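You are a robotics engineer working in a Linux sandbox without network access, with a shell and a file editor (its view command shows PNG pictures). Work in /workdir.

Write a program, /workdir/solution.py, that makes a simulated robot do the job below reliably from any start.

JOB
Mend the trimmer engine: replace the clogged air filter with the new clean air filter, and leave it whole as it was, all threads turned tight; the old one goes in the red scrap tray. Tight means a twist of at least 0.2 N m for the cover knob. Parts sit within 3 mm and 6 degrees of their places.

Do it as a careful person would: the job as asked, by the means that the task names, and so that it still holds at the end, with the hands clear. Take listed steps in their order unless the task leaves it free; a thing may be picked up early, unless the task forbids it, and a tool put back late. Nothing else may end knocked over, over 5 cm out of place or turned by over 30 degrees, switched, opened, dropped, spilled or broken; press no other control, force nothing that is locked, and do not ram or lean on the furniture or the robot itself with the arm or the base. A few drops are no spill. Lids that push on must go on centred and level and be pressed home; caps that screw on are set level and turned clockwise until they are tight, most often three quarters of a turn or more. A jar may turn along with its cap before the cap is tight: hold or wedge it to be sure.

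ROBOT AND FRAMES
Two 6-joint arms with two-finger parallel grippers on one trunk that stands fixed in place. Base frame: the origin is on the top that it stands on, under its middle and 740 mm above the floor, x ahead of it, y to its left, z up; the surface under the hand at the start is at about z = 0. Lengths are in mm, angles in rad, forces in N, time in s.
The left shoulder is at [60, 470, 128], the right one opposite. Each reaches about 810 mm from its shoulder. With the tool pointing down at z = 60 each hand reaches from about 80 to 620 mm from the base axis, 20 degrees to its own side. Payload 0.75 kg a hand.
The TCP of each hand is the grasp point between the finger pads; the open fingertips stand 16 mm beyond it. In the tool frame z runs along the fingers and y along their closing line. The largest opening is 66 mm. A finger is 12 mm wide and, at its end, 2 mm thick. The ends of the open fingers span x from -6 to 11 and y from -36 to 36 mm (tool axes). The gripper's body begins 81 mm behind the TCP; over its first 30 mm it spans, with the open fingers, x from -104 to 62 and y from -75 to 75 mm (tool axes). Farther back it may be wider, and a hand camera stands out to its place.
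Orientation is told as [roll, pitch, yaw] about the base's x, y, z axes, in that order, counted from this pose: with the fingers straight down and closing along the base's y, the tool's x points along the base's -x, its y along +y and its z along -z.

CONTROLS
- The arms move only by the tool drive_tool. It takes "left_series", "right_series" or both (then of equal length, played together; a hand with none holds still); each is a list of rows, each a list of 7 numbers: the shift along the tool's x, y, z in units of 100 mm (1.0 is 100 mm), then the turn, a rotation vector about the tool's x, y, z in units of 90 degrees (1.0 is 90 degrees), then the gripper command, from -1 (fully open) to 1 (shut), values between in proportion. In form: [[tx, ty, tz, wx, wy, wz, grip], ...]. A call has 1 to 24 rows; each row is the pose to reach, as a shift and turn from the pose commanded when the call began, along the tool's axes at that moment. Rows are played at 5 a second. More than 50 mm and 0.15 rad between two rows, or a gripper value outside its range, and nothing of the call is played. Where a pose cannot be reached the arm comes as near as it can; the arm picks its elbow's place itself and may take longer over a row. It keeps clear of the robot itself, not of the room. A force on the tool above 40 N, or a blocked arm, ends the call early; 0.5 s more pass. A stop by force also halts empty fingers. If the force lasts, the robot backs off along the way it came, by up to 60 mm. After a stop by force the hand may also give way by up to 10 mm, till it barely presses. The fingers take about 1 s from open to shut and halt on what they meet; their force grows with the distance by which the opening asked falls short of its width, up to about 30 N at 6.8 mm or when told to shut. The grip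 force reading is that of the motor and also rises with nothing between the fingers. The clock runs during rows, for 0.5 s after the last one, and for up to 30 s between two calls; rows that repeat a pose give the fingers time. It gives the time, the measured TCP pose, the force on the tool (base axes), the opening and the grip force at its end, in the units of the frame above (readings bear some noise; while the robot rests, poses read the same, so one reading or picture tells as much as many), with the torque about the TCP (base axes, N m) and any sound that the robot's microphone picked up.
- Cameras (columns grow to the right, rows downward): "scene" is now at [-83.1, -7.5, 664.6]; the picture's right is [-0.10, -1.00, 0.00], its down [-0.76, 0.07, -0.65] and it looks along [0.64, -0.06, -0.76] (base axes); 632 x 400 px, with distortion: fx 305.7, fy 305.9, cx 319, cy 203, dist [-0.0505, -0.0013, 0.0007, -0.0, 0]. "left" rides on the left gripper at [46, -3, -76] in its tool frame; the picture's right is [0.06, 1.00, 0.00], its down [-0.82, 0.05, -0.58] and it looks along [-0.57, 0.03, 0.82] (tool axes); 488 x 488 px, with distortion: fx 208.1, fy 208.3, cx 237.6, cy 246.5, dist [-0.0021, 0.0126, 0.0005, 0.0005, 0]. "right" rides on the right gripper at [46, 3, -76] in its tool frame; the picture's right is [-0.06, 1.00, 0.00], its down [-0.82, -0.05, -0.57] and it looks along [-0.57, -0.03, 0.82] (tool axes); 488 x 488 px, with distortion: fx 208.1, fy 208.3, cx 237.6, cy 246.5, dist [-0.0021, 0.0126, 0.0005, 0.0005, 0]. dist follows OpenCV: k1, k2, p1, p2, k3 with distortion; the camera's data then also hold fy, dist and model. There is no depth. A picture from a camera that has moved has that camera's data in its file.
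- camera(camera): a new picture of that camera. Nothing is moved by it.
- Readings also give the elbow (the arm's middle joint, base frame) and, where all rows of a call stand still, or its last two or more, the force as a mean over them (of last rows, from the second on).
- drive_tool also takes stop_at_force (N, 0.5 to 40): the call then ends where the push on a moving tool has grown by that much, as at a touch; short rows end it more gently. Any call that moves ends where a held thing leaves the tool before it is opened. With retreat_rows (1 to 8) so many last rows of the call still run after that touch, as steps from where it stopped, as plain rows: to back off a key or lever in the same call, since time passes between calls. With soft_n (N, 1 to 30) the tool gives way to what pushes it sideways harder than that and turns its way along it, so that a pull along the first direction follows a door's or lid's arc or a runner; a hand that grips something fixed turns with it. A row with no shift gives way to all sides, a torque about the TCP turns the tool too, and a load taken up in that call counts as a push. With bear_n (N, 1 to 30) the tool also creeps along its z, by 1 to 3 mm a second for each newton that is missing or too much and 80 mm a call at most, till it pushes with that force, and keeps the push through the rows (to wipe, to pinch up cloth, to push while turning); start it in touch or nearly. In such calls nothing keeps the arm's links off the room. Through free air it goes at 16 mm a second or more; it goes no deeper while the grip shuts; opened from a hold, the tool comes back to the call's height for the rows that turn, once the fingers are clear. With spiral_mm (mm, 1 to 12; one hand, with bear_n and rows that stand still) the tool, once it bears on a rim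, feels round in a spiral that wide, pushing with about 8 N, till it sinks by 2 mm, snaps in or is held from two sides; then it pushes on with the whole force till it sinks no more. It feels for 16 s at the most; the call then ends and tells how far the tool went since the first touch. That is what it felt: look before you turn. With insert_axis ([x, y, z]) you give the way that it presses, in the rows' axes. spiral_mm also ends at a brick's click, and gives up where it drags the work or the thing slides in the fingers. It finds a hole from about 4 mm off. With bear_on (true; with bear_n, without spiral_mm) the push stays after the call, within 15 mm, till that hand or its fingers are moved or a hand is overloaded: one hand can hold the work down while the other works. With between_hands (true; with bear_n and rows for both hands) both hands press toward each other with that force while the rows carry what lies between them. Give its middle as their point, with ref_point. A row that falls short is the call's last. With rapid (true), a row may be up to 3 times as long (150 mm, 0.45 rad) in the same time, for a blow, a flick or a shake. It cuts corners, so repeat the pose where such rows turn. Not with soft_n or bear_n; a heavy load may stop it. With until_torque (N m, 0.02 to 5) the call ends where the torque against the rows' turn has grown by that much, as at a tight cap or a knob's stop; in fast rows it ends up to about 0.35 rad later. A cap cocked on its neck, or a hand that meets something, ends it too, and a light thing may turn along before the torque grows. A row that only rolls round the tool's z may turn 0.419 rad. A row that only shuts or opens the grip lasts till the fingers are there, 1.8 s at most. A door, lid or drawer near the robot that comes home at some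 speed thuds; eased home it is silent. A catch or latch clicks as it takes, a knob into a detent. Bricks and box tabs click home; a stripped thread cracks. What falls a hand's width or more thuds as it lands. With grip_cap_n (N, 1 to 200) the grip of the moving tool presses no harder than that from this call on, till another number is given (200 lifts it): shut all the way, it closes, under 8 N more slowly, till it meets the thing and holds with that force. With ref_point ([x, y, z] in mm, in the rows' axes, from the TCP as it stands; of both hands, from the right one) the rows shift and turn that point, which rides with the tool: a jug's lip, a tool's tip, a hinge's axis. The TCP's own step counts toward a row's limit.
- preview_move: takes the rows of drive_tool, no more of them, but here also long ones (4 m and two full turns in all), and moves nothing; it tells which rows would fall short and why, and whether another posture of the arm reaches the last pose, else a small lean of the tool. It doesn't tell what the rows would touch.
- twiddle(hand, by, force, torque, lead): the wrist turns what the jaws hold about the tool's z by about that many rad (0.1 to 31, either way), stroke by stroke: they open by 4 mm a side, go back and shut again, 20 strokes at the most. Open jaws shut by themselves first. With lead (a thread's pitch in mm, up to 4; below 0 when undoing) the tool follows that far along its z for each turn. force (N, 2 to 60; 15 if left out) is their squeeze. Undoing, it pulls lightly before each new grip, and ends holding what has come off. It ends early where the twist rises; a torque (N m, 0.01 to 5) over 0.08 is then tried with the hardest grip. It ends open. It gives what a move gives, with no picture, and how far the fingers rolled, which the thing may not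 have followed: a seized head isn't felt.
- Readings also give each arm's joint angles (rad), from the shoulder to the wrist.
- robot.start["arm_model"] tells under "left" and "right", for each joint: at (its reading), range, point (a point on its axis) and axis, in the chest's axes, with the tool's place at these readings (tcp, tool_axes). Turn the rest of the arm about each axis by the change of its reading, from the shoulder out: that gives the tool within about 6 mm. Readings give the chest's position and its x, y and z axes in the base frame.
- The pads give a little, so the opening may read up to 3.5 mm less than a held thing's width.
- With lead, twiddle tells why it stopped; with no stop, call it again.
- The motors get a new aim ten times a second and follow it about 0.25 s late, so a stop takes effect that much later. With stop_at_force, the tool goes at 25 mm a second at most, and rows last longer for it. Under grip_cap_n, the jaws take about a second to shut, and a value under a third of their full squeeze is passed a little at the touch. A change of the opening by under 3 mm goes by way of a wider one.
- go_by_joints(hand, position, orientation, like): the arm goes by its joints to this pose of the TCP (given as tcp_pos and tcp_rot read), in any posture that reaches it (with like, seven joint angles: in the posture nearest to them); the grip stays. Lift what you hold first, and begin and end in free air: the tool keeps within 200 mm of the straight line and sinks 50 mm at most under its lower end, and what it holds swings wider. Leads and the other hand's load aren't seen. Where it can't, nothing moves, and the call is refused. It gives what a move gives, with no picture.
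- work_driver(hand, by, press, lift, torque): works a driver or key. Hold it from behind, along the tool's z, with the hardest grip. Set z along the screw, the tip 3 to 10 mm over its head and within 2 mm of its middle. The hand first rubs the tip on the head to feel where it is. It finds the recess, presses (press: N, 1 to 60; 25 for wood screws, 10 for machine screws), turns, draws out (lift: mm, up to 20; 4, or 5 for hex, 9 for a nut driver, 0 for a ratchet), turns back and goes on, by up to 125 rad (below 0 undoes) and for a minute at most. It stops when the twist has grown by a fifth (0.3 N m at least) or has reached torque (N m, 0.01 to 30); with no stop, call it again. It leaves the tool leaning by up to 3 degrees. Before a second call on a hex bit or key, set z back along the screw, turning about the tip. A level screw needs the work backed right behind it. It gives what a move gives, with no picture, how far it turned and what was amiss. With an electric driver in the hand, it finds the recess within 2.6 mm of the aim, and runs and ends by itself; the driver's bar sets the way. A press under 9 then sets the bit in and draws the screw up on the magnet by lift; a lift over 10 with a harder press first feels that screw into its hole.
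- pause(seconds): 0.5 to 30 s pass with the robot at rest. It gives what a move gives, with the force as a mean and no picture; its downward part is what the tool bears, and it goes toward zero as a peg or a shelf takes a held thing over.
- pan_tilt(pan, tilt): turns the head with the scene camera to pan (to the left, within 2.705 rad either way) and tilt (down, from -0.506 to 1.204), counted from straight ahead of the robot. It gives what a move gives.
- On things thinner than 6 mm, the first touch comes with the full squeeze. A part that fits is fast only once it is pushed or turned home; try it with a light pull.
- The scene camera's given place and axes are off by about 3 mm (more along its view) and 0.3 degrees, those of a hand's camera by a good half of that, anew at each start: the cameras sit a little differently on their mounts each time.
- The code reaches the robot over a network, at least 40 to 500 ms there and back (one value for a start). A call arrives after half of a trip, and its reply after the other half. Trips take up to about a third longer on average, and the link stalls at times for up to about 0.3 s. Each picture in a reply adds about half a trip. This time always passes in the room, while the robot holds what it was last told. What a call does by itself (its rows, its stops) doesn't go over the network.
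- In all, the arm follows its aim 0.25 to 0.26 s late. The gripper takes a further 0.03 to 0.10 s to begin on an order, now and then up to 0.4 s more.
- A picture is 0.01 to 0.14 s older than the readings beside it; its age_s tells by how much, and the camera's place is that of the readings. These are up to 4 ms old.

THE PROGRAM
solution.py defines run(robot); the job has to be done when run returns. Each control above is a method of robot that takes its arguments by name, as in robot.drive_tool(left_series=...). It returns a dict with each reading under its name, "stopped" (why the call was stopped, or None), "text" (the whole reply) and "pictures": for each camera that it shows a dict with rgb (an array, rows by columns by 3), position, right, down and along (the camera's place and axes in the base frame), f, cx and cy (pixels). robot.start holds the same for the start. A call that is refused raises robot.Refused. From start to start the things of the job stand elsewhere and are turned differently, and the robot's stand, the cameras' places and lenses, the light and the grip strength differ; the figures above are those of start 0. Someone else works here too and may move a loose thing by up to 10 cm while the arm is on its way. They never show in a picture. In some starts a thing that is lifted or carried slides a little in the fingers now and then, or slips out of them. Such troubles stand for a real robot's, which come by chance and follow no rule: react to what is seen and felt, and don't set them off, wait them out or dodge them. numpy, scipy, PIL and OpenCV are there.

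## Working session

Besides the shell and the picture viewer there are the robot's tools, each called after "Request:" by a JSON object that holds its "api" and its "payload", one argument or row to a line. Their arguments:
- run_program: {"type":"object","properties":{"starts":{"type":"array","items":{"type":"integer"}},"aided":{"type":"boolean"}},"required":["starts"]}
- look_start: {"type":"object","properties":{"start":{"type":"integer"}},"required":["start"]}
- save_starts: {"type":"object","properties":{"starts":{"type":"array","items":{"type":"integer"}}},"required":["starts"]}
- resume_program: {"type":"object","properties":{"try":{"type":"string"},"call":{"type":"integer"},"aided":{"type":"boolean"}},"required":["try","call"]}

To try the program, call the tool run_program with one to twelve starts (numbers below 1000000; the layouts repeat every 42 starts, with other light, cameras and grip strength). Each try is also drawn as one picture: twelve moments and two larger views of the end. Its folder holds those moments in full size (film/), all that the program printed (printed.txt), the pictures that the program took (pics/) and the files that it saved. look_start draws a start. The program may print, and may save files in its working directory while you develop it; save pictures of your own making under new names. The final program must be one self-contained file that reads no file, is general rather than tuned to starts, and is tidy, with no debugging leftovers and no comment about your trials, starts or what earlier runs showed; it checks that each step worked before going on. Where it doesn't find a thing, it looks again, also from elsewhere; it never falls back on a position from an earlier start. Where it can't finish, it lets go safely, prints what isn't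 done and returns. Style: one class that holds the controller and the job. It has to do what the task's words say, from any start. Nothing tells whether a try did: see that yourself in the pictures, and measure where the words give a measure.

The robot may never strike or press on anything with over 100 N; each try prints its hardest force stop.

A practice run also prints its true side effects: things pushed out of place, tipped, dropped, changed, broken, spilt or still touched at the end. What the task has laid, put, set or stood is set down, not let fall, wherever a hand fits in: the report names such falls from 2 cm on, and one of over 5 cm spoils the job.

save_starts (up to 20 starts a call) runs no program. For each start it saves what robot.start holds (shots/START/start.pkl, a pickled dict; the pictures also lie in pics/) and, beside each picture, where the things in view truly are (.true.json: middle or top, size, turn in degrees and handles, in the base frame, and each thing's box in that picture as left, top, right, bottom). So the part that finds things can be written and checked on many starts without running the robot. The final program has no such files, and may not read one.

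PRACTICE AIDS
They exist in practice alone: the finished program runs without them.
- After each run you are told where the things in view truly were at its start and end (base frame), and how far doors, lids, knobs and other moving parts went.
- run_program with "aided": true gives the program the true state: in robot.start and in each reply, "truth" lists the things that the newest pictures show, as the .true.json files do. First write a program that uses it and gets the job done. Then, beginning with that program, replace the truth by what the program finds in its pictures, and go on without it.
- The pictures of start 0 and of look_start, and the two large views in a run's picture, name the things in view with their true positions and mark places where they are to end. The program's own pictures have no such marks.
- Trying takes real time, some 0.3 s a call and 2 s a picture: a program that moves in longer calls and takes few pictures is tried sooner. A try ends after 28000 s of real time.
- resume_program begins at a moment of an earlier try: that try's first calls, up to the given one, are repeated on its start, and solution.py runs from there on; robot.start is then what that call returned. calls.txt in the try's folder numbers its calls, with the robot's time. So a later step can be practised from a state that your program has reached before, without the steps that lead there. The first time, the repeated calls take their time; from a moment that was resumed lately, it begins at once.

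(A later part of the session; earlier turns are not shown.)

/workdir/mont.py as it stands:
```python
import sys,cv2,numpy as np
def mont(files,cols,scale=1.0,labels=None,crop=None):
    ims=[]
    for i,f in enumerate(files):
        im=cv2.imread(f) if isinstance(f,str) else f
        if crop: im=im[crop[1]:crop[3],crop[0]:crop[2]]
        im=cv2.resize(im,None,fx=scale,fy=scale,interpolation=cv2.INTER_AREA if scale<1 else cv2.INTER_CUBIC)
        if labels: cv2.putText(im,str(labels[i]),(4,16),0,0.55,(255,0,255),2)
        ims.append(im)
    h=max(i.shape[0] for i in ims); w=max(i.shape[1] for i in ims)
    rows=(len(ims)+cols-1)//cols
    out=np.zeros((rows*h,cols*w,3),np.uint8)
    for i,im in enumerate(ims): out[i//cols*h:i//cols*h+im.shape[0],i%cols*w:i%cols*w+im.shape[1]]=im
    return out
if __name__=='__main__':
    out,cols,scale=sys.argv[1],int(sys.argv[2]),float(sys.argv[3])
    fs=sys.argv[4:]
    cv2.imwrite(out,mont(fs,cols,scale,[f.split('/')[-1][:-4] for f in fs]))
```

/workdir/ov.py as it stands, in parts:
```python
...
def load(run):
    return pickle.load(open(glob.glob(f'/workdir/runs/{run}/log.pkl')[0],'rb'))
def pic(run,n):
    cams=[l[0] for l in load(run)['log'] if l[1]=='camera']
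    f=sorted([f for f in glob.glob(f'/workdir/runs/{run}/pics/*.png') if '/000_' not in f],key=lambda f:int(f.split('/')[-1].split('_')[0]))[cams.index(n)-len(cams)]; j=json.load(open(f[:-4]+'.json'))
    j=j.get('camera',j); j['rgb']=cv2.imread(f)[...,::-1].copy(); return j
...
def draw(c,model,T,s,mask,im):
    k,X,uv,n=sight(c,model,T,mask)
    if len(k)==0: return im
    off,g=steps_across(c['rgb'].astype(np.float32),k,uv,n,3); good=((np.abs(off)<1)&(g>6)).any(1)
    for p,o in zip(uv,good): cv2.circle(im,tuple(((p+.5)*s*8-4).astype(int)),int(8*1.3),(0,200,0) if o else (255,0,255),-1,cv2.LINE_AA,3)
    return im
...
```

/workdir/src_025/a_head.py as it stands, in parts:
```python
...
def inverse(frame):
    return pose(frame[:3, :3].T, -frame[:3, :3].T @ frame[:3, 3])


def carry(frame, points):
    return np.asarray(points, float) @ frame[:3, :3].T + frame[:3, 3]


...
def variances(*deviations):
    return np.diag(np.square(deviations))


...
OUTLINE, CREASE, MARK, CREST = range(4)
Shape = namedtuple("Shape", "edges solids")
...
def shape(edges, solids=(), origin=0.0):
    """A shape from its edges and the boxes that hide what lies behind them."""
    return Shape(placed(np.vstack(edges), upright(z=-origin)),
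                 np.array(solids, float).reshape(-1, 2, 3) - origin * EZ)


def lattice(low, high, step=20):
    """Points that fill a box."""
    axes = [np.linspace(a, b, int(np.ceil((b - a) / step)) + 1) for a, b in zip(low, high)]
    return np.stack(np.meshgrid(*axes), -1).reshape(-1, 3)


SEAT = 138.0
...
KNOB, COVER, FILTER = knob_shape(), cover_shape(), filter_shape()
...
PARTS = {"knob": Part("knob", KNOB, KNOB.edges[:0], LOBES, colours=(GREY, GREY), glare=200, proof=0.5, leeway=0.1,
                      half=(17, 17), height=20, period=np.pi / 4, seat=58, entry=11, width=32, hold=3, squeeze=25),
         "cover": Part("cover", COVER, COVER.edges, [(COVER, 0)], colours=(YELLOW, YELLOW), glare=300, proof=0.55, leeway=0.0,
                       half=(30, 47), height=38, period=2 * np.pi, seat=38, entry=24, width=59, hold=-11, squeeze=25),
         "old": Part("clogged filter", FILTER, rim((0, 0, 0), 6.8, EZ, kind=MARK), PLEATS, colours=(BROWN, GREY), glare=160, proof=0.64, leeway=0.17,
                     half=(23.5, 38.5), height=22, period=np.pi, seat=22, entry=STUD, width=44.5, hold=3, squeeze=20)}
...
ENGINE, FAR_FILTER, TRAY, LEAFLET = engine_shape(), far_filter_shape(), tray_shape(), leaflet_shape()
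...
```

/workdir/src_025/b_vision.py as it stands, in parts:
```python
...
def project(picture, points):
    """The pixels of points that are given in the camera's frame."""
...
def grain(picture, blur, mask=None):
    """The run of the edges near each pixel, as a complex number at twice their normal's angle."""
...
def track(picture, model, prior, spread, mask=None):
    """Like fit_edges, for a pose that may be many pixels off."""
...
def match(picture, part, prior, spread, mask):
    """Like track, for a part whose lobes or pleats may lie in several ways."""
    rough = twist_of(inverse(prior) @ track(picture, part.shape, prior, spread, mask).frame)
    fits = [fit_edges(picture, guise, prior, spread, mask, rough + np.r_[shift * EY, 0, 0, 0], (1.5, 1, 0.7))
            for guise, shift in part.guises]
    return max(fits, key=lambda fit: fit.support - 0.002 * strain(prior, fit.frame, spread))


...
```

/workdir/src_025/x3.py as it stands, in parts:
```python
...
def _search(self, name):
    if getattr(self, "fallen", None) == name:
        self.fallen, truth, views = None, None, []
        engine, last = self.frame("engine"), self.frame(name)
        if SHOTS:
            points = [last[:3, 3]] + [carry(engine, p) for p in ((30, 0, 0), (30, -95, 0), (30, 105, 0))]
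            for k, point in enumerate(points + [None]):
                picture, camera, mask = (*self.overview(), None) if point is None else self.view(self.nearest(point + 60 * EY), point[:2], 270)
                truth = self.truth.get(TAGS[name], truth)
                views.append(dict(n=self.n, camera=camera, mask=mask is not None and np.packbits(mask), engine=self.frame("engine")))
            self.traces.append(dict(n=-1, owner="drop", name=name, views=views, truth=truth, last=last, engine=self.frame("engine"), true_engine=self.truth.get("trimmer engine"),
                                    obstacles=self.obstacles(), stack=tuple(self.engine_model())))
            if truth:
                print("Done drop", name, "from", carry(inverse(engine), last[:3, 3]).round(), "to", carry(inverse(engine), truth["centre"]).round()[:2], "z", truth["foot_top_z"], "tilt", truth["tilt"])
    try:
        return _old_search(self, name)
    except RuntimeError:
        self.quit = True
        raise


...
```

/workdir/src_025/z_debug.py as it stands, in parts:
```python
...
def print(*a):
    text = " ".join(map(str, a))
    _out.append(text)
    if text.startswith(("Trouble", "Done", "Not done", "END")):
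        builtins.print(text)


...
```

```bash
cd /workdir; cat ov.py; cat zz.py; grep -h "^Done drop" runs/025*/printed.txt | cut -c1-120 | wc -l; for d in runs/025*; do grep "^Done drop" $d/printed.txt | sed "s|^Done drop|${d#runs/025_start}|" | cut -c1-110; done
```

```text
# ov.py RUN n[:crop] ... : overlays of traces
import sys,pickle,json,glob
exec(''.join(open(f'/workdir/src/{n}.py').read() for n in('a_head','b_vision','c_arm')))
from mont import mont
np.set_printoptions(precision=2,suppress=True,linewidth=200)
import functools
@functools.lru_cache(8)
def load(run):
    return pickle.load(open(glob.glob(f'/workdir/runs/{run}/log.pkl')[0],'rb'))
def pic(run,n):
    cams=[l[0] for l in load(run)['log'] if l[1]=='camera']
    f=sorted([f for f in glob.glob(f'/workdir/runs/{run}/pics/*.png') if '/000_' not in f],key=lambda f:int(f.split('/')[-1].split('_')[0]))[cams.index(n)-len(cams)]; j=json.load(open(f[:-4]+'.json'))
    j=j.get('camera',j); j['rgb']=cv2.imread(f)[...,::-1].copy(); return j
def mask_of(t): return np.unpackbits(t['mask']).reshape(488,488)
def model_of(t): return Shape(*t['model']) if t['model'] else TRAY if t['name']=='tray' else PARTS[t['name']].shape
def draw(c,model,T,s,mask,im):
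    k,X,uv,n=sight(c,model,T,mask)
    if len(k)==0: return im
    off,g=steps_across(c['rgb'].astype(np.float32),k,uv,n,3); good=((np.abs(off)<1)&(g>6)).any(1)
    for p,o in zip(uv,good): cv2.circle(im,tuple(((p+.5)*s*8-4).astype(int)),int(8*1.3),(0,200,0) if o else (255,0,255),-1,cv2.LINE_AA,3)
    return im
def overlay(run,L,n,s=1.0,crop=None):
    c=pic(run,n); im=cv2.resize(c['rgb'][...,::-1],None,fx=s,fy=s,interpolation=cv2.INTER_CUBIC)
    for t in L['traces']:
        if t['n']==n: draw(c,model_of(t),t['fit'][0],s,mask_of(t),im)
    if crop: im=im[int(crop[1]*s):int(crop[3]*s),int(crop[0]*s):int(crop[2]*s)]
    return im
if __name__=='__main__':
    run,s,cols=sys.argv[1],float(sys.argv[2]),int(sys.argv[3]); L=load(run); a=sys.argv[4:]; crop=None
    if ',' in a[0]: crop=list(map(int,a.pop(0).split(',')))
    cv2.imwrite('/workdir/v/a.png',mont([overlay(run,L,int(n),s,crop) for n in a],cols,1,a))
# zz.py RUN scale cols x0,y0,x1,y1 n... : plain zooms with gamma
import sys; from ov import *
run,s,cols=sys.argv[1],float(sys.argv[2]),int(sys.argv[3]); c=list(map(int,sys.argv[4].split(','))); ims=[]
for n in sys.argv[5:]:
    r=run
    if ':' in n: r,n=n.split(':')
    im=pic(r,int(n))['rgb'][c[1]:c[3],c[0]:c[2],::-1]; im=(255*(im/255.)**.7).astype(np.uint8)
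    ims.append(cv2.resize(im,None,fx=s,fy=s,interpolation=cv2.INTER_CUBIC))
cv2.imwrite('v/a.png',mont(ims,cols,1,sys.argv[5:]))
38
105 knob from [-76. 133. 140.] to [-51. 110.] z [0.0, 20.0] tilt 0
105 cover from [-18.  45. 153.] to [-1. -0.] z [138.0, 176.0] tilt 0
107 knob from [-34. 133. 139.] to [-27. 122.] z [0.0, 20.0] tilt 0
107 cover from [ -8.  74. 154.] to [12. 45.] z [108.0, 218.0] tilt 50
108 knob from [-175.  230.  136.] to [-307.  336.] z [0.0, 20.0] tilt 0
108 old from [196. -94. 138.] to [ 239. -149.] z [0.0, 22.0] tilt 0
108 new from [-3. -1. 80.] to [-209.    0.] z [4.0, 35.0] tilt 174
110 knob from [-309.  107.  137.] to [-283.  103.] z [0.0, 20.0] tilt 0
110 cover from [-80.  68. 148.] to [-282.  132.] z [-1.0, 47.0] tilt 173
113 knob from [-229.  214.  -61.] to [-221.  217.] z [0.0, 20.0] tilt 0
113 cover from [-116.  242.   16.] to [-108.  243.] z [0.0, 38.0] tilt 0
113 old from [ 72. 189.   4.] to [ 54. 168.] z [0.0, 22.0] tilt 0
113 new from [  1.  -1. 109.] to [-90.  69.] z [0.0, 22.0] tilt 180
113 cover from [-34. 120. 125.] to [-56. 179.] z [0.0, 38.0] tilt 0
114 knob from [-271.   -4.   -2.] to [-271.   -1.] z [0.0, 20.0] tilt 0
114 cover from [-237.   87.  -39.] to [-238.   94.] z [0.0, 38.0] tilt 0
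114 new from [-1. -0. 67.] to [1. 0.] z [138.0, 160.0] tilt 0
114 new from [-3. -1. 77.] to [1. 2.] z [138.0, 160.0] tilt 0
114 cover from [ 1.  1. 67.] to [1. 2.] z [138.0, 176.0] tilt 0
114 knob from [-180.   22.  108.] to [-136.   82.] z [0.0, 20.0] tilt 180
116 knob from [ 16. 337. -31.] to [110. 272.] z [0.0, 20.0] tilt 180
116 cover from [ 22. 354. 125.] to [ 37. 304.] z [0.0, 38.0] tilt 0
116 old from [189.  16. 133.] to [99.  8.] z [184.0, 225.0] tilt 15
118 knob from [-288.   29.  -83.] to [-289.   31.] z [0.0, 20.0] tilt 0
118 cover from [-217.  106.  119.] to [-143.   83.] z [0.0, 38.0] tilt 0
118 old from [  1. -29. 139.] to [ 0. -0.] z [138.0, 160.0] tilt 0
121 knob from [-33. 251. -28.] to [-91. 173.] z [-6.0, 38.0] tilt 90
121 cover from [-18. 245. 150.] to [-36. 217.] z [0.0, 38.0] tilt 0
121 new from [-60. 150. 107.] to [-77. 178.] z [27.0, 56.0] tilt 5
122 knob from [-145.  -23.  139.] to [-108.  -19.] z [0.0, 20.0] tilt 0
122 cover from [-301.  -89.   95.] to [-304. -145.] z [0.0, 38.0] tilt 0
122 old from [ -2.  84. 139.] to [39.  6.] z [136.0, 186.0] tilt 116
125 knob from [-62.  68. 139.] to [-58.  30.] z [-6.0, 38.0] tilt 90
125 new from [ 1. -0. 77.] to [ 0. -0.] z [138.0, 160.0] tilt 0
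125 cover from [-1. -0. 69.] to [ 1. -1.] z [138.0, 176.0] tilt 0
126 knob from [-48.  74. 141.] to [-220.  273.] z [0.0, 20.0] tilt 180
126 cover from [-163.  195.   42.] to [-54. 213.] z [0.0, 38.0] tilt 180
126 cover from [-163.  193. -147.] to [-155.  197.] z [0.0, 38.0] tilt 180
```

```bash
cd /workdir; cat > dd.py <<'EOF'
# drops of the experiment runs
from ov import *
def drops(pattern='025_*'):
    out=[]
    for d in sorted(glob.glob(f'/workdir/runs/{pattern}')):
        run=d.split('/')[-1]
        try: L=load(run)
        except Exception: continue
        out+=[(run,t) for t in L['traces'] if t.get('owner')=='drop' and t['truth']]
    return out
def crop(run,t,k,half=70,s=2.2):
    v=t['views'][k]; c=pic(run,v['n']); u=project(c,carry(inverse(v['camera']),t['truth']['centre']))
    if k==len(t['views'])-1: half=half*0.7; s=s/0.7
    im=cv2.getRectSubPix(c['rgb'][...,::-1].copy(),(int(2*half),int(2*half)),tuple(map(float,u)))
    im=(255*(im/255.)**.75).astype(np.uint8)
    return cv2.resize(im,(300,300),interpolation=cv2.INTER_CUBIC)
if __name__=='__main__':
    D=drops(sys.argv[1]); ims=[];lab=[]
    for i in map(int,sys.argv[2:]):
        run,t=D[i]
        for k in range(5): ims.append(crop(run,t,k,70 if t['name']!='knob' else 35)); lab.append(f"{i} {run[9:]} {t['name']} {t['truth']['tilt']}")
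    if ims: cv2.imwrite('v/a.png',mont(ims,5,1,lab))
    else:
        for i,(run,t) in enumerate(D): print(i,run[9:],t['name'],t['truth']['tilt'],t['truth']['foot_top_z'],end=' | ')
EOF
python3 dd.py '025_*'
```

```text
0 105 knob 0 [0.0, 20.0] | 1 105 cover 0 [138.0, 176.0] | 2 107 knob 0 [0.0, 20.0] | 3 107 cover 50 [108.0, 218.0] | 4 108 knob 0 [0.0, 20.0] | 5 108 old 0 [0.0, 22.0] | 6 108 new 174 [4.0, 35.0] | 7 110 knob 0 [0.0, 20.0] | 8 110 cover 173 [-1.0, 47.0] | 9 113 knob 0 [0.0, 20.0] | 10 113 cover 0 [0.0, 38.0] | 11 113 old 0 [0.0, 22.0] | 12 113 new 180 [0.0, 22.0] | 13 113 cover 0 [0.0, 38.0] | 14 114 knob 0 [0.0, 20.0] | 15 114 cover 0 [0.0, 38.0] | 16 114 new 0 [138.0, 160.0] | 17 114 new 0 [138.0, 160.0] | 18 114 cover 0 [138.0, 176.0] | 19 114 knob 180 [0.0, 20.0] | 20 116 knob 180 [0.0, 20.0] | 21 116 cover 0 [0.0, 38.0] | 22 116 old 15 [184.0, 225.0] | 23 118 knob 0 [0.0, 20.0] | 24 118 cover 0 [0.0, 38.0] | 25 118 old 0 [138.0, 160.0] | 26 121 knob 90 [-6.0, 38.0] | 27 121 cover 0 [0.0, 38.0] | 28 121 new 5 [27.0, 56.0] | 29 122 knob 0 [0.0, 20.0] | 30 122 cover 0 [0.0, 38.0] | 31 122 old 116 [136.0, 186.0] | 32 125 knob 90 [-6.0, 38.0] | 33 125 new 0 [138.0, 160.0] | 34 125 cover 0 [138.0, 176.0] | 35 126 knob 180 [0.0, 20.0] | 36 126 cover 180 [0.0, 38.0] | 37 126 cover 180 [0.0, 38.0] | 
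```

```bash
cd /workdir; rm -f v/a.png; python3 dd.py '025_*' 3 22 31 19 35
```

```text
(no output)
```

View /workdir/v/a.png

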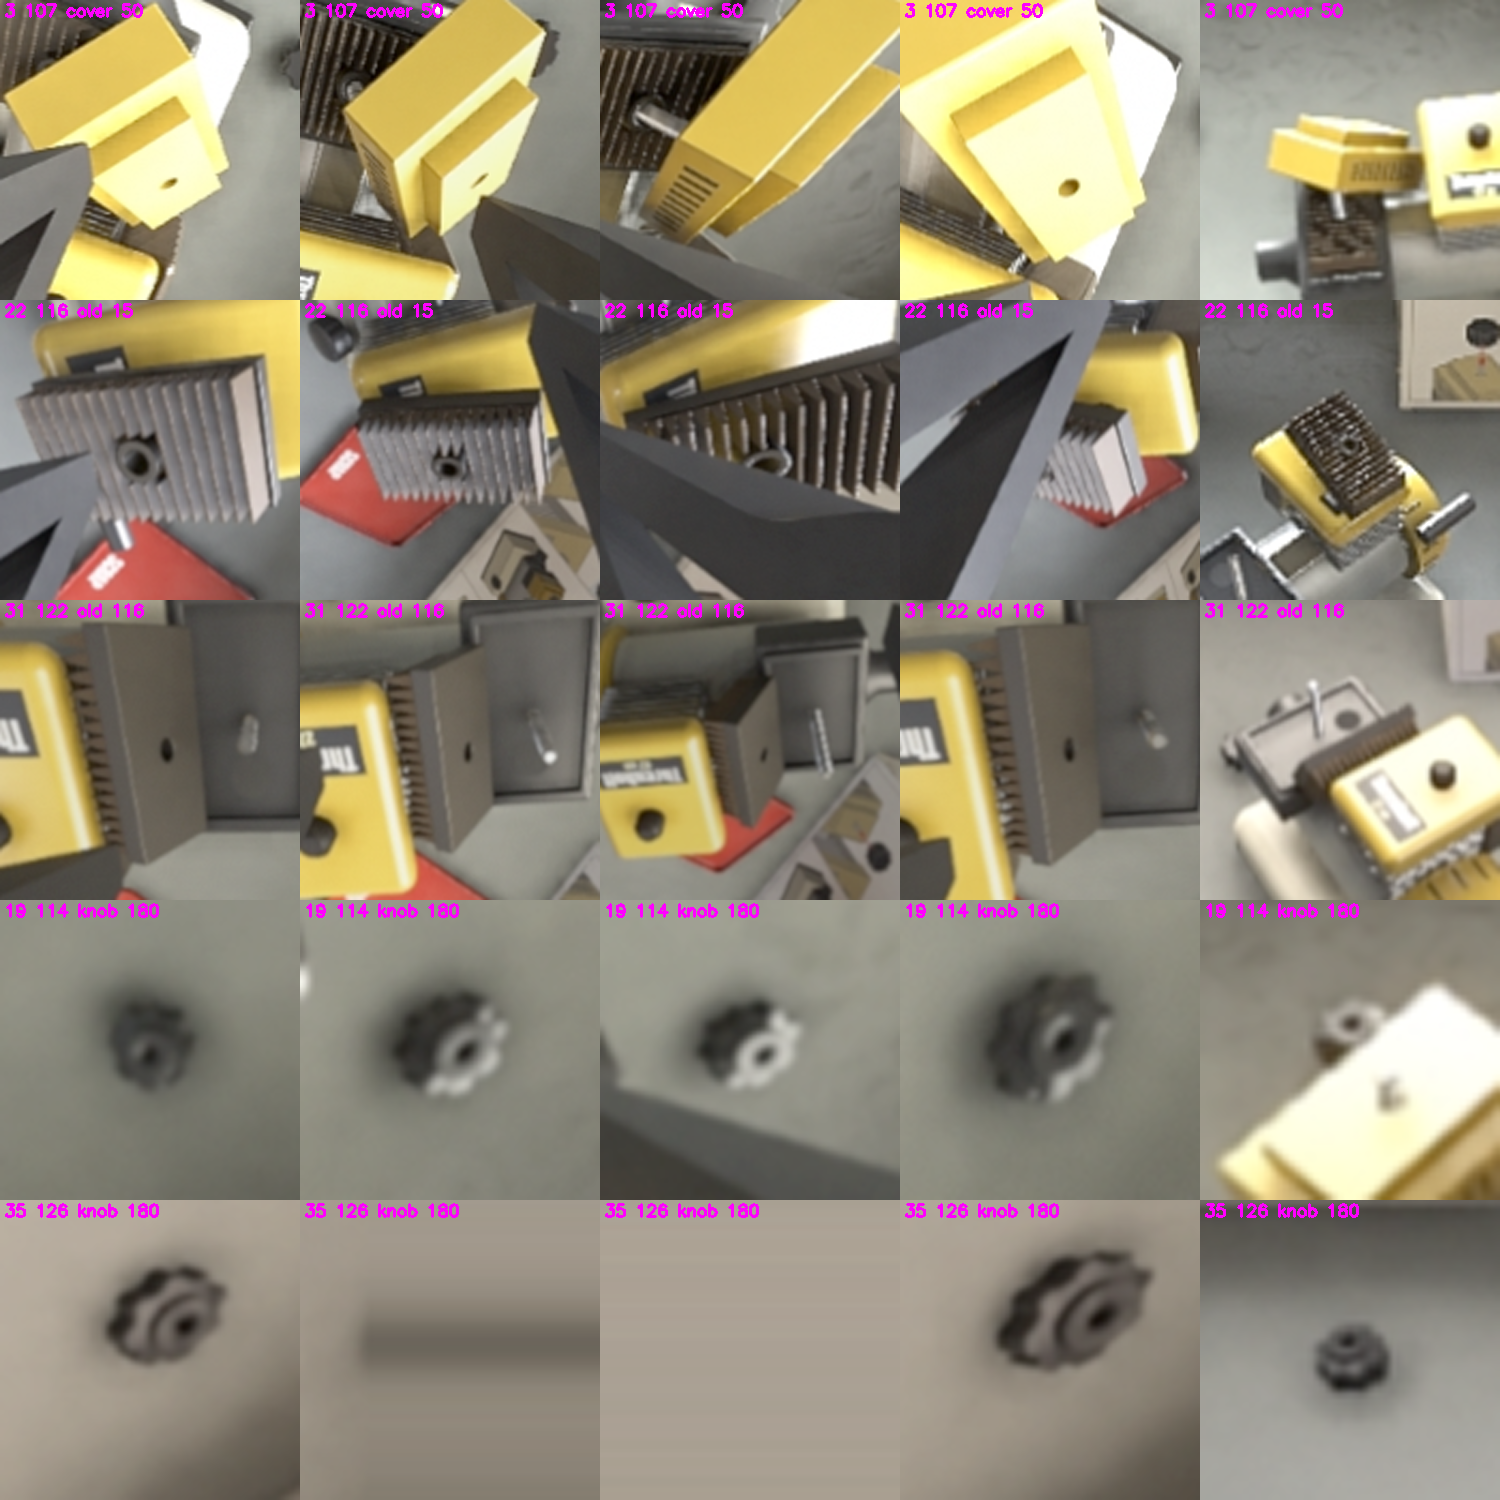

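```bash
cd /workdir; for r in 016_start6 019_start36 019_start6 020_start36 024_start103 024_start95; do echo "== $r"; f=runs/$r/debug.txt; [ -f $f ] || f=runs/$r/printed.txt; grep -B7 "has left the fingers" $f | grep -E "^    d|^\[|^    !|Trouble" | cut -c1-150; done 2>&1 | head -70
```

```text
== 016_start6
[lift_off left cover] n=170 t=316
    d171 t318 l to [229. 251.  81.] err [ 0.7 -0.1  0.4] [-0.  -0.1  0. ] F [0.3, -0.1, -5.8] w 39.0 n 7 
[thread_on cover] n=172 t=318
    ! 173 ['stopped in row 9 (left hand): the held thing left the tool; the commanded pose is now the measured one']
Trouble at 'fit the cover': the cover has left the fingers
[lift_off left cover] n=189 t=348
    d190 t350 l to [244. 254.  80.] err [-0.   1.3 -1.1] [-0.4 -0.2 -0.3] F [1.1, -0.4, -6.4] w 39.4 n 7 
[thread_on cover] n=191 t=350
    ! 192 ['heard: thud', 'stopped in row 9 (left hand): the held thing left the tool; the commanded pose is now the measured one']
Trouble at 'fit the cover': the cover has left the fingers
== 019_start36
    d170 t268 l to [494. 190.  63.] err [-1.67  0.55 -3.66] [0.31 0.38 0.27] F [1.7, -0.7, -6.6] w 60.5 n 8 
[thread_on cover] n=171 t=268
    ! 172 ['stopped in row 1 (left hand): the held thing left the tool; the commanded pose is now the measured one']
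Trouble when trying to fit the cover: the cover has left the fingers
[lift_off left cover] n=196 t=292
    d197 t294 l to [489. 192.  62.] err [ 1.77 -1.12 -0.71] [-0.06  0.1   0.07] F [0.4, -1.0, -6.0] w 59.0 n 7 
[thread_on cover] n=198 t=294
    ! 199 ['stopped in row 8 (left hand): the held thing left the tool; the commanded pose is now the measured one']
Trouble when trying to fit the cover: the cover has left the fingers
== 019_start6
[lift_off left new] n=118 t=251
    d119 t253 l to [391. 320.  61.] err [ 0.22  0.51 -1.4 ] [-0.07 -0.05 -0.22] F [0.8, 0.4, -5.7] w 44.4 n 8 
[thread_on new] n=120 t=253
    ! 121 ['stopped in row 8 (left hand): the held thing left the tool; the commanded pose is now the measured one']
Trouble when trying to fit the clean filter: the clean filter has left the fingers
== 020_start36
[lift_off left new] n=166 t=272
    d167 t274 l to [176.  42.  57.] err [ 0.5   0.63 -1.74] [ 0.18 -0.03  0.15] F [-0.3, -0.2, -5.8] w 44.5 n 8 
[thread_on new] n=168 t=274
    ! 169 ['heard: thud', 'stopped in row 9 (left hand): the held thing left the tool; the commanded pose is now the measured one']
Trouble when trying to fit the clean filter: the clean filter has left the fingers
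== 024_start103
    d103 t183 r to [255.  49. 162.] err [-0.53 -0.69  0.77] [ 0.1  -0.    0.08] F [8.4, 14.9, 2.4] w 62.9 n 5 
[lift_off right old] n=104 t=184
    d105 t188 r to [255.  49. 219.] err [-0.33 -0.4  -0.42] [-0.16  0.26 -0.01] F [-9.1, -14.7, -6.7] w 44.1 n 12 
    ! 107 ['stopped in row 7 (right hand): the held thing left the tool; the commanded pose is now the measured one']
Trouble when trying to put the clogged filter in the red tray: the clogged filter has left the fingers
== 024_start95
    d106 t180 l to [199. 134. 188.] err [-0.   -1.28  0.16] [ 0.16  0.15 -0.5 ] F [-0.1, -1.7, 3.3] w 62.9 n 3 
    d108 t182 l to [199. 134. 162.] err [ 0.54  1.3  -0.42] [ 0.19 -0.25 -0.55] F [0.5, -1.4, 3.8] w 62.9 n 6 
[lift_off left old] n=109 t=184
    ! 110 ['stopped in row 12 (left hand): the held thing left the tool; the commanded pose is now the measured one']
Trouble when trying to put the clogged filter in the red tray: the clogged filter has left the fingers
```

```bash
cd /workdir; cat > k1.py <<'EOF'
from dd import *
ims=[];lab=[]
for d in sorted(glob.glob('/workdir/runs/025_*')):
    run=d.split('/')[-1]; L=load(run); cur=None
    for t in L['traces']:
        if t.get('owner')=='drop': cur=t
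        if t.get('owner')=='note' and t['name']=='knob' and cur and cur['truth'] and cur['name']=='knob':
            c=pic(run,t['n']); p=carry(inverse(t['camera']),cur['truth']['centre']); u=project(c,p)
            if np.linalg.norm(t['middle']-cur['truth']['centre'])<30:
                im=cv2.getRectSubPix(c['rgb'][...,::-1].copy(),(70,70),tuple(map(float,u)))
                ims.append(cv2.resize((255*(im/255.)**.75).astype(np.uint8),(245,245),interpolation=cv2.INTER_CUBIC)); lab.append(f"{run[9:]} n{t['n']} {cur['truth']['tilt']}")
print(len(ims)); cv2.imwrite('v/a.png',mont(ims[:24],6,1,lab[:24]))
EOF
rm -f v/a.png; python3 k1.py
```

```text
13
```

View /workdir/v/a.png

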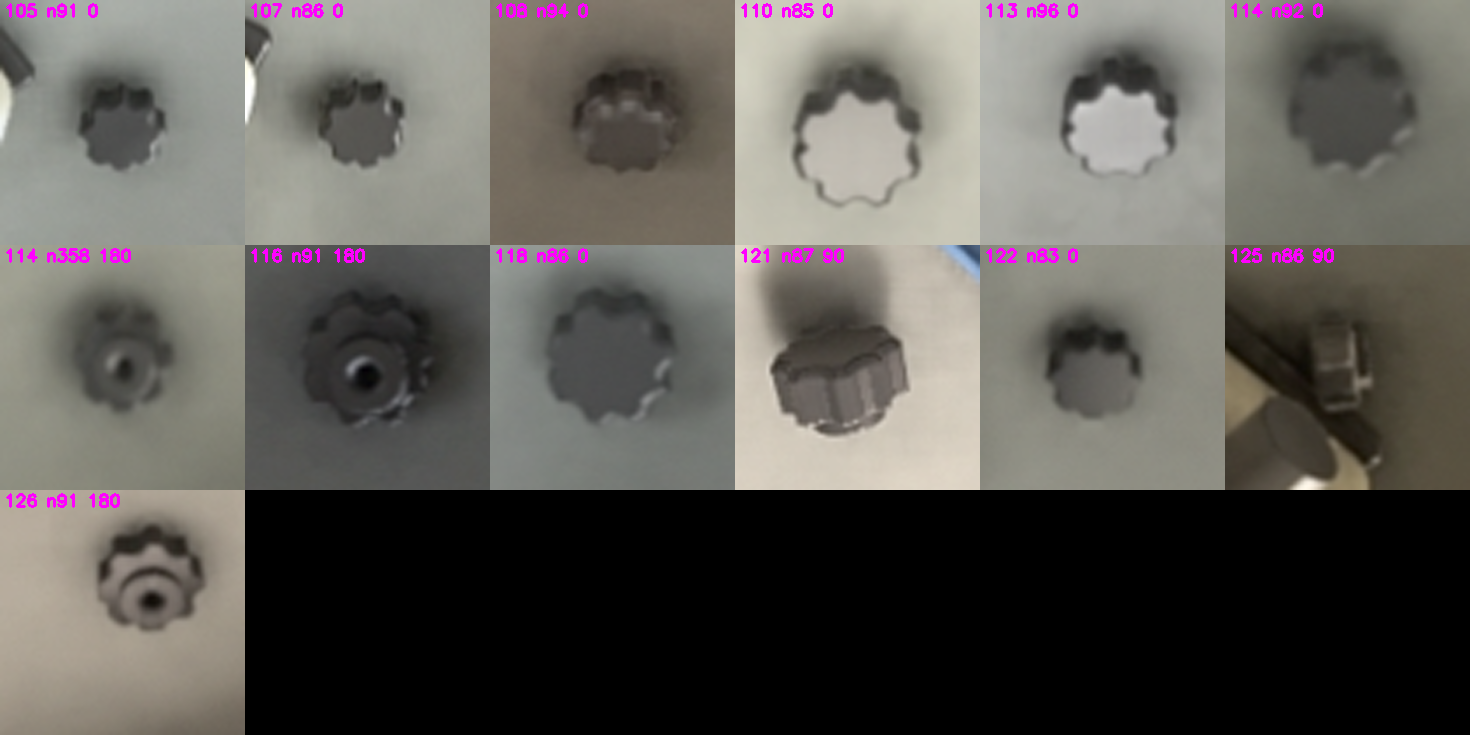

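```bash
cd /workdir; cat > f1.py <<'EOF'
from dd import *
import time
def rests(model, solids, count=600, step=5):
    """Poses in which a shape may have come to rest on top of these boxes."""
    cells = lattice((-150, -150, 0), (250, 150, 0), step).reshape(61, 81, 3)[..., :2]
    ground = np.max([np.where(((cells > low[:2] - 3) & (cells < high[:2] + 3)).all(2), high[2] + 1, -SEAT) for low, high in solids], 0)
    body = np.vstack([lattice(low, high, 6) for low, high in model.solids])
    middle = (body.min(0) + body.max(0)) / 2
    rows, columns = np.nonzero(cv2.dilate(np.uint8(ground > -60), np.ones((3, 3))))
    rotations = Rotation.random(count, random_state=0).as_matrix()
    heights = []
    for rotation in rotations:
        points = (body - middle) @ rotation.T
        i, j = np.round(points[:, 1::-1] / step).astype(int).T
        heights.append((ground[rows[:, None] + i, columns[:, None] + j] - points[:, 2]).max(1))
    heights = np.array(heights)
    turned, place = np.nonzero(heights < heights.min(0) + 18)
    frames = np.tile(np.eye(4), (len(place), 1, 1))
    frames[:, :3, :3] = rotations[turned]
    frames[:, :3, 3] = np.c_[cells[rows, columns][place], heights[turned, place]] - rotations[turned] @ middle
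    return frames

def likeness(picture, field, edges, frames):
    """How well a convex shape's edges run with the picture's, at each of many poses."""
    rotations, origins = frames[:, :3, :3].astype(np.float32), frames[:, None, :3, 3].astype(np.float32)
    points, a, b = [edges[:, k:k + 3].astype(np.float32) for k in (0, 3, 6)]
    eyes = -(origins @ rotations)[:, 0]
    facing_a, facing_b = eyes @ a.T > np.sum(points * a, 1), eyes @ b.T > np.sum(points * b, 1)
    shows = facing_a | facing_b & (edges[:, 10] < MARK)
    here, beyond = [project(picture, p @ rotations.transpose(0, 2, 1) + origins) for p in (points, points + np.cross(a, b))]
    along = (beyond - here) @ (1, 1j)
    at = (here + 0.5).astype(np.int32).clip(0, np.subtract(field.shape[::-1], 1))
    values = -(field[at[..., 1], at[..., 0]] * along.conj() / (along + 1e-6)).real
    return (values * shows).sum(1) / (shows.sum(1) + 5)

def views_of(run,t):
    out=[]
    for v in t['views']:
        c=pic(run,v['n']); m=None if v['mask'] is False else np.unpackbits(v['mask']).reshape(488,488)
        f=inverse(v['camera'])@v['engine']
        if m is None:
            f=track(c,Shape(*t['stack']),f,variances(5,5,5,.01,.01,.03)).frame
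        out.append((c,f,m))
    return out
if __name__=='__main__':
  D=drops(sys.argv[1]); ims=[];lab=[]
  for i in map(int,sys.argv[2:]):
    run,t=D[i]; part=PARTS[t['name']]; V=views_of(run,t); V=[V[k] for k in (1,2,4)]
    model=FAR_FILTER if part.shape is FILTER else part.shape
    t0=time.time(); F=rests(model,t['stack'][1]); t1=time.time()
    E=model.edges[np.random.default_rng(0).permutation(len(model.edges))[:90]]
    rng=np.random.default_rng(0)
    tru=carry(inverse(t['engine']),t['truth']['centre'])
    for blur,sc in ((4,1),(3,.6),(2,.35),(1.5,.2),(1.5,0)):
        G=[grain(c,blur,m) for c,f,m in V]
        S=np.hstack([sum(likeness(c,g,E,f@F[k:k+5000]) for (c,f,m),g in zip(V,G)) for k in range(0,len(F),5000)])/len(V)
        o=np.argsort(-S)[:300]; mid=F[o][:,:3,3]-F[o][:,:3,2]*part.height/2; d=np.linalg.norm(mid-tru,axis=1)
        print(i,len(F),'best',S[o[0]].round(2),'d',d[0].round(),'tilt',np.degrees(np.arccos(F[o[0],2,2])).round(),'near',(d<10).sum(),'first',np.argmax(d<10))
        F=np.repeat(F[o],40,0); N=np.tile(np.eye(4),(len(F),1,1)); N[:,:3,:3]=Rotation.from_rotvec(rng.normal(size=(len(F),3))*.12*sc).as_matrix(); N[:,:3,3]=rng.normal(size=(len(F),3))*3*sc; F=F@N
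    print('t',round(t1-t0,1),round(time.time()-t1,1),t['truth']['tilt'],tru.round())
    for c,f,m in V:
        fit=match(c,part,f@F[0],variances(2,2,2,.05,.05,.05),m); print('  sup',round(fit.support,2),fit.count,end='')
        s=2; im=draw(c,part.shape,fit.frame,s,m,cv2.resize(c['rgb'][...,::-1],None,fx=s,fy=s,interpolation=cv2.INTER_CUBIC))
        ims.append(cv2.getRectSubPix(im,(400,330),tuple(map(float,s*project(c,carry(f,tru)))))); lab.append(str(i))
    print()
  cv2.imwrite('v/a.png',mont(ims,3,1,lab))
EOF
rm -f v/a.png; python3 f1.py '025_*' 3 22 31
```

```text
3 67352 best 0.29 d 15.0 tilt 49.0 near 6 first 14
3 12000 best 0.32 d 8.0 tilt 52.0 near 19 first 0
3 12000 best 0.31 d 8.0 tilt 50.0 near 39 first 0
3 12000 best 0.3 d 9.0 tilt 51.0 near 99 first 0
3 12000 best 0.31 d 8.0 tilt 49.0 near 217 first 0
t 5.4 2.2 50 [12. 45. 25.]
  sup 0.93 170  sup 0.86 72  sup 0.71 177
22 160290 best 0.32 d 128.0 tilt 91.0 near 29 first 64
22 12000 best 0.33 d 42.0 tilt 69.0 near 2 first 204
22 12000 best 0.36 d 77.0 tilt 76.0 near 0 first 0
22 12000 best 0.35 d 79.0 tilt 76.0 near 0 first 0
22 12000 best 0.36 d 77.0 tilt 75.0 near 0 first 0
t 2.1 4.2 15 [99.  8. 66.]
  sup 0.37 36  sup 0.88 38  sup 0.48 20
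31 160290 best 0.29 d 69.0 tilt 7.0 near 6 first 14
31 12000 best 0.31 d 12.0 tilt 116.0 near 37 first 3
31 12000 best 0.33 d 3.0 tilt 120.0 near 153 first 0
31 12000 best 0.32 d 2.0 tilt 118.0 near 298 first 0
31 12000 best 0.34 d 2.0 tilt 118.0 near 300 first 0
t 2.0 4.0 116 [39.  6. 22.]
  sup 0.77 134  sup 0.82 134  sup 0.89 79
```

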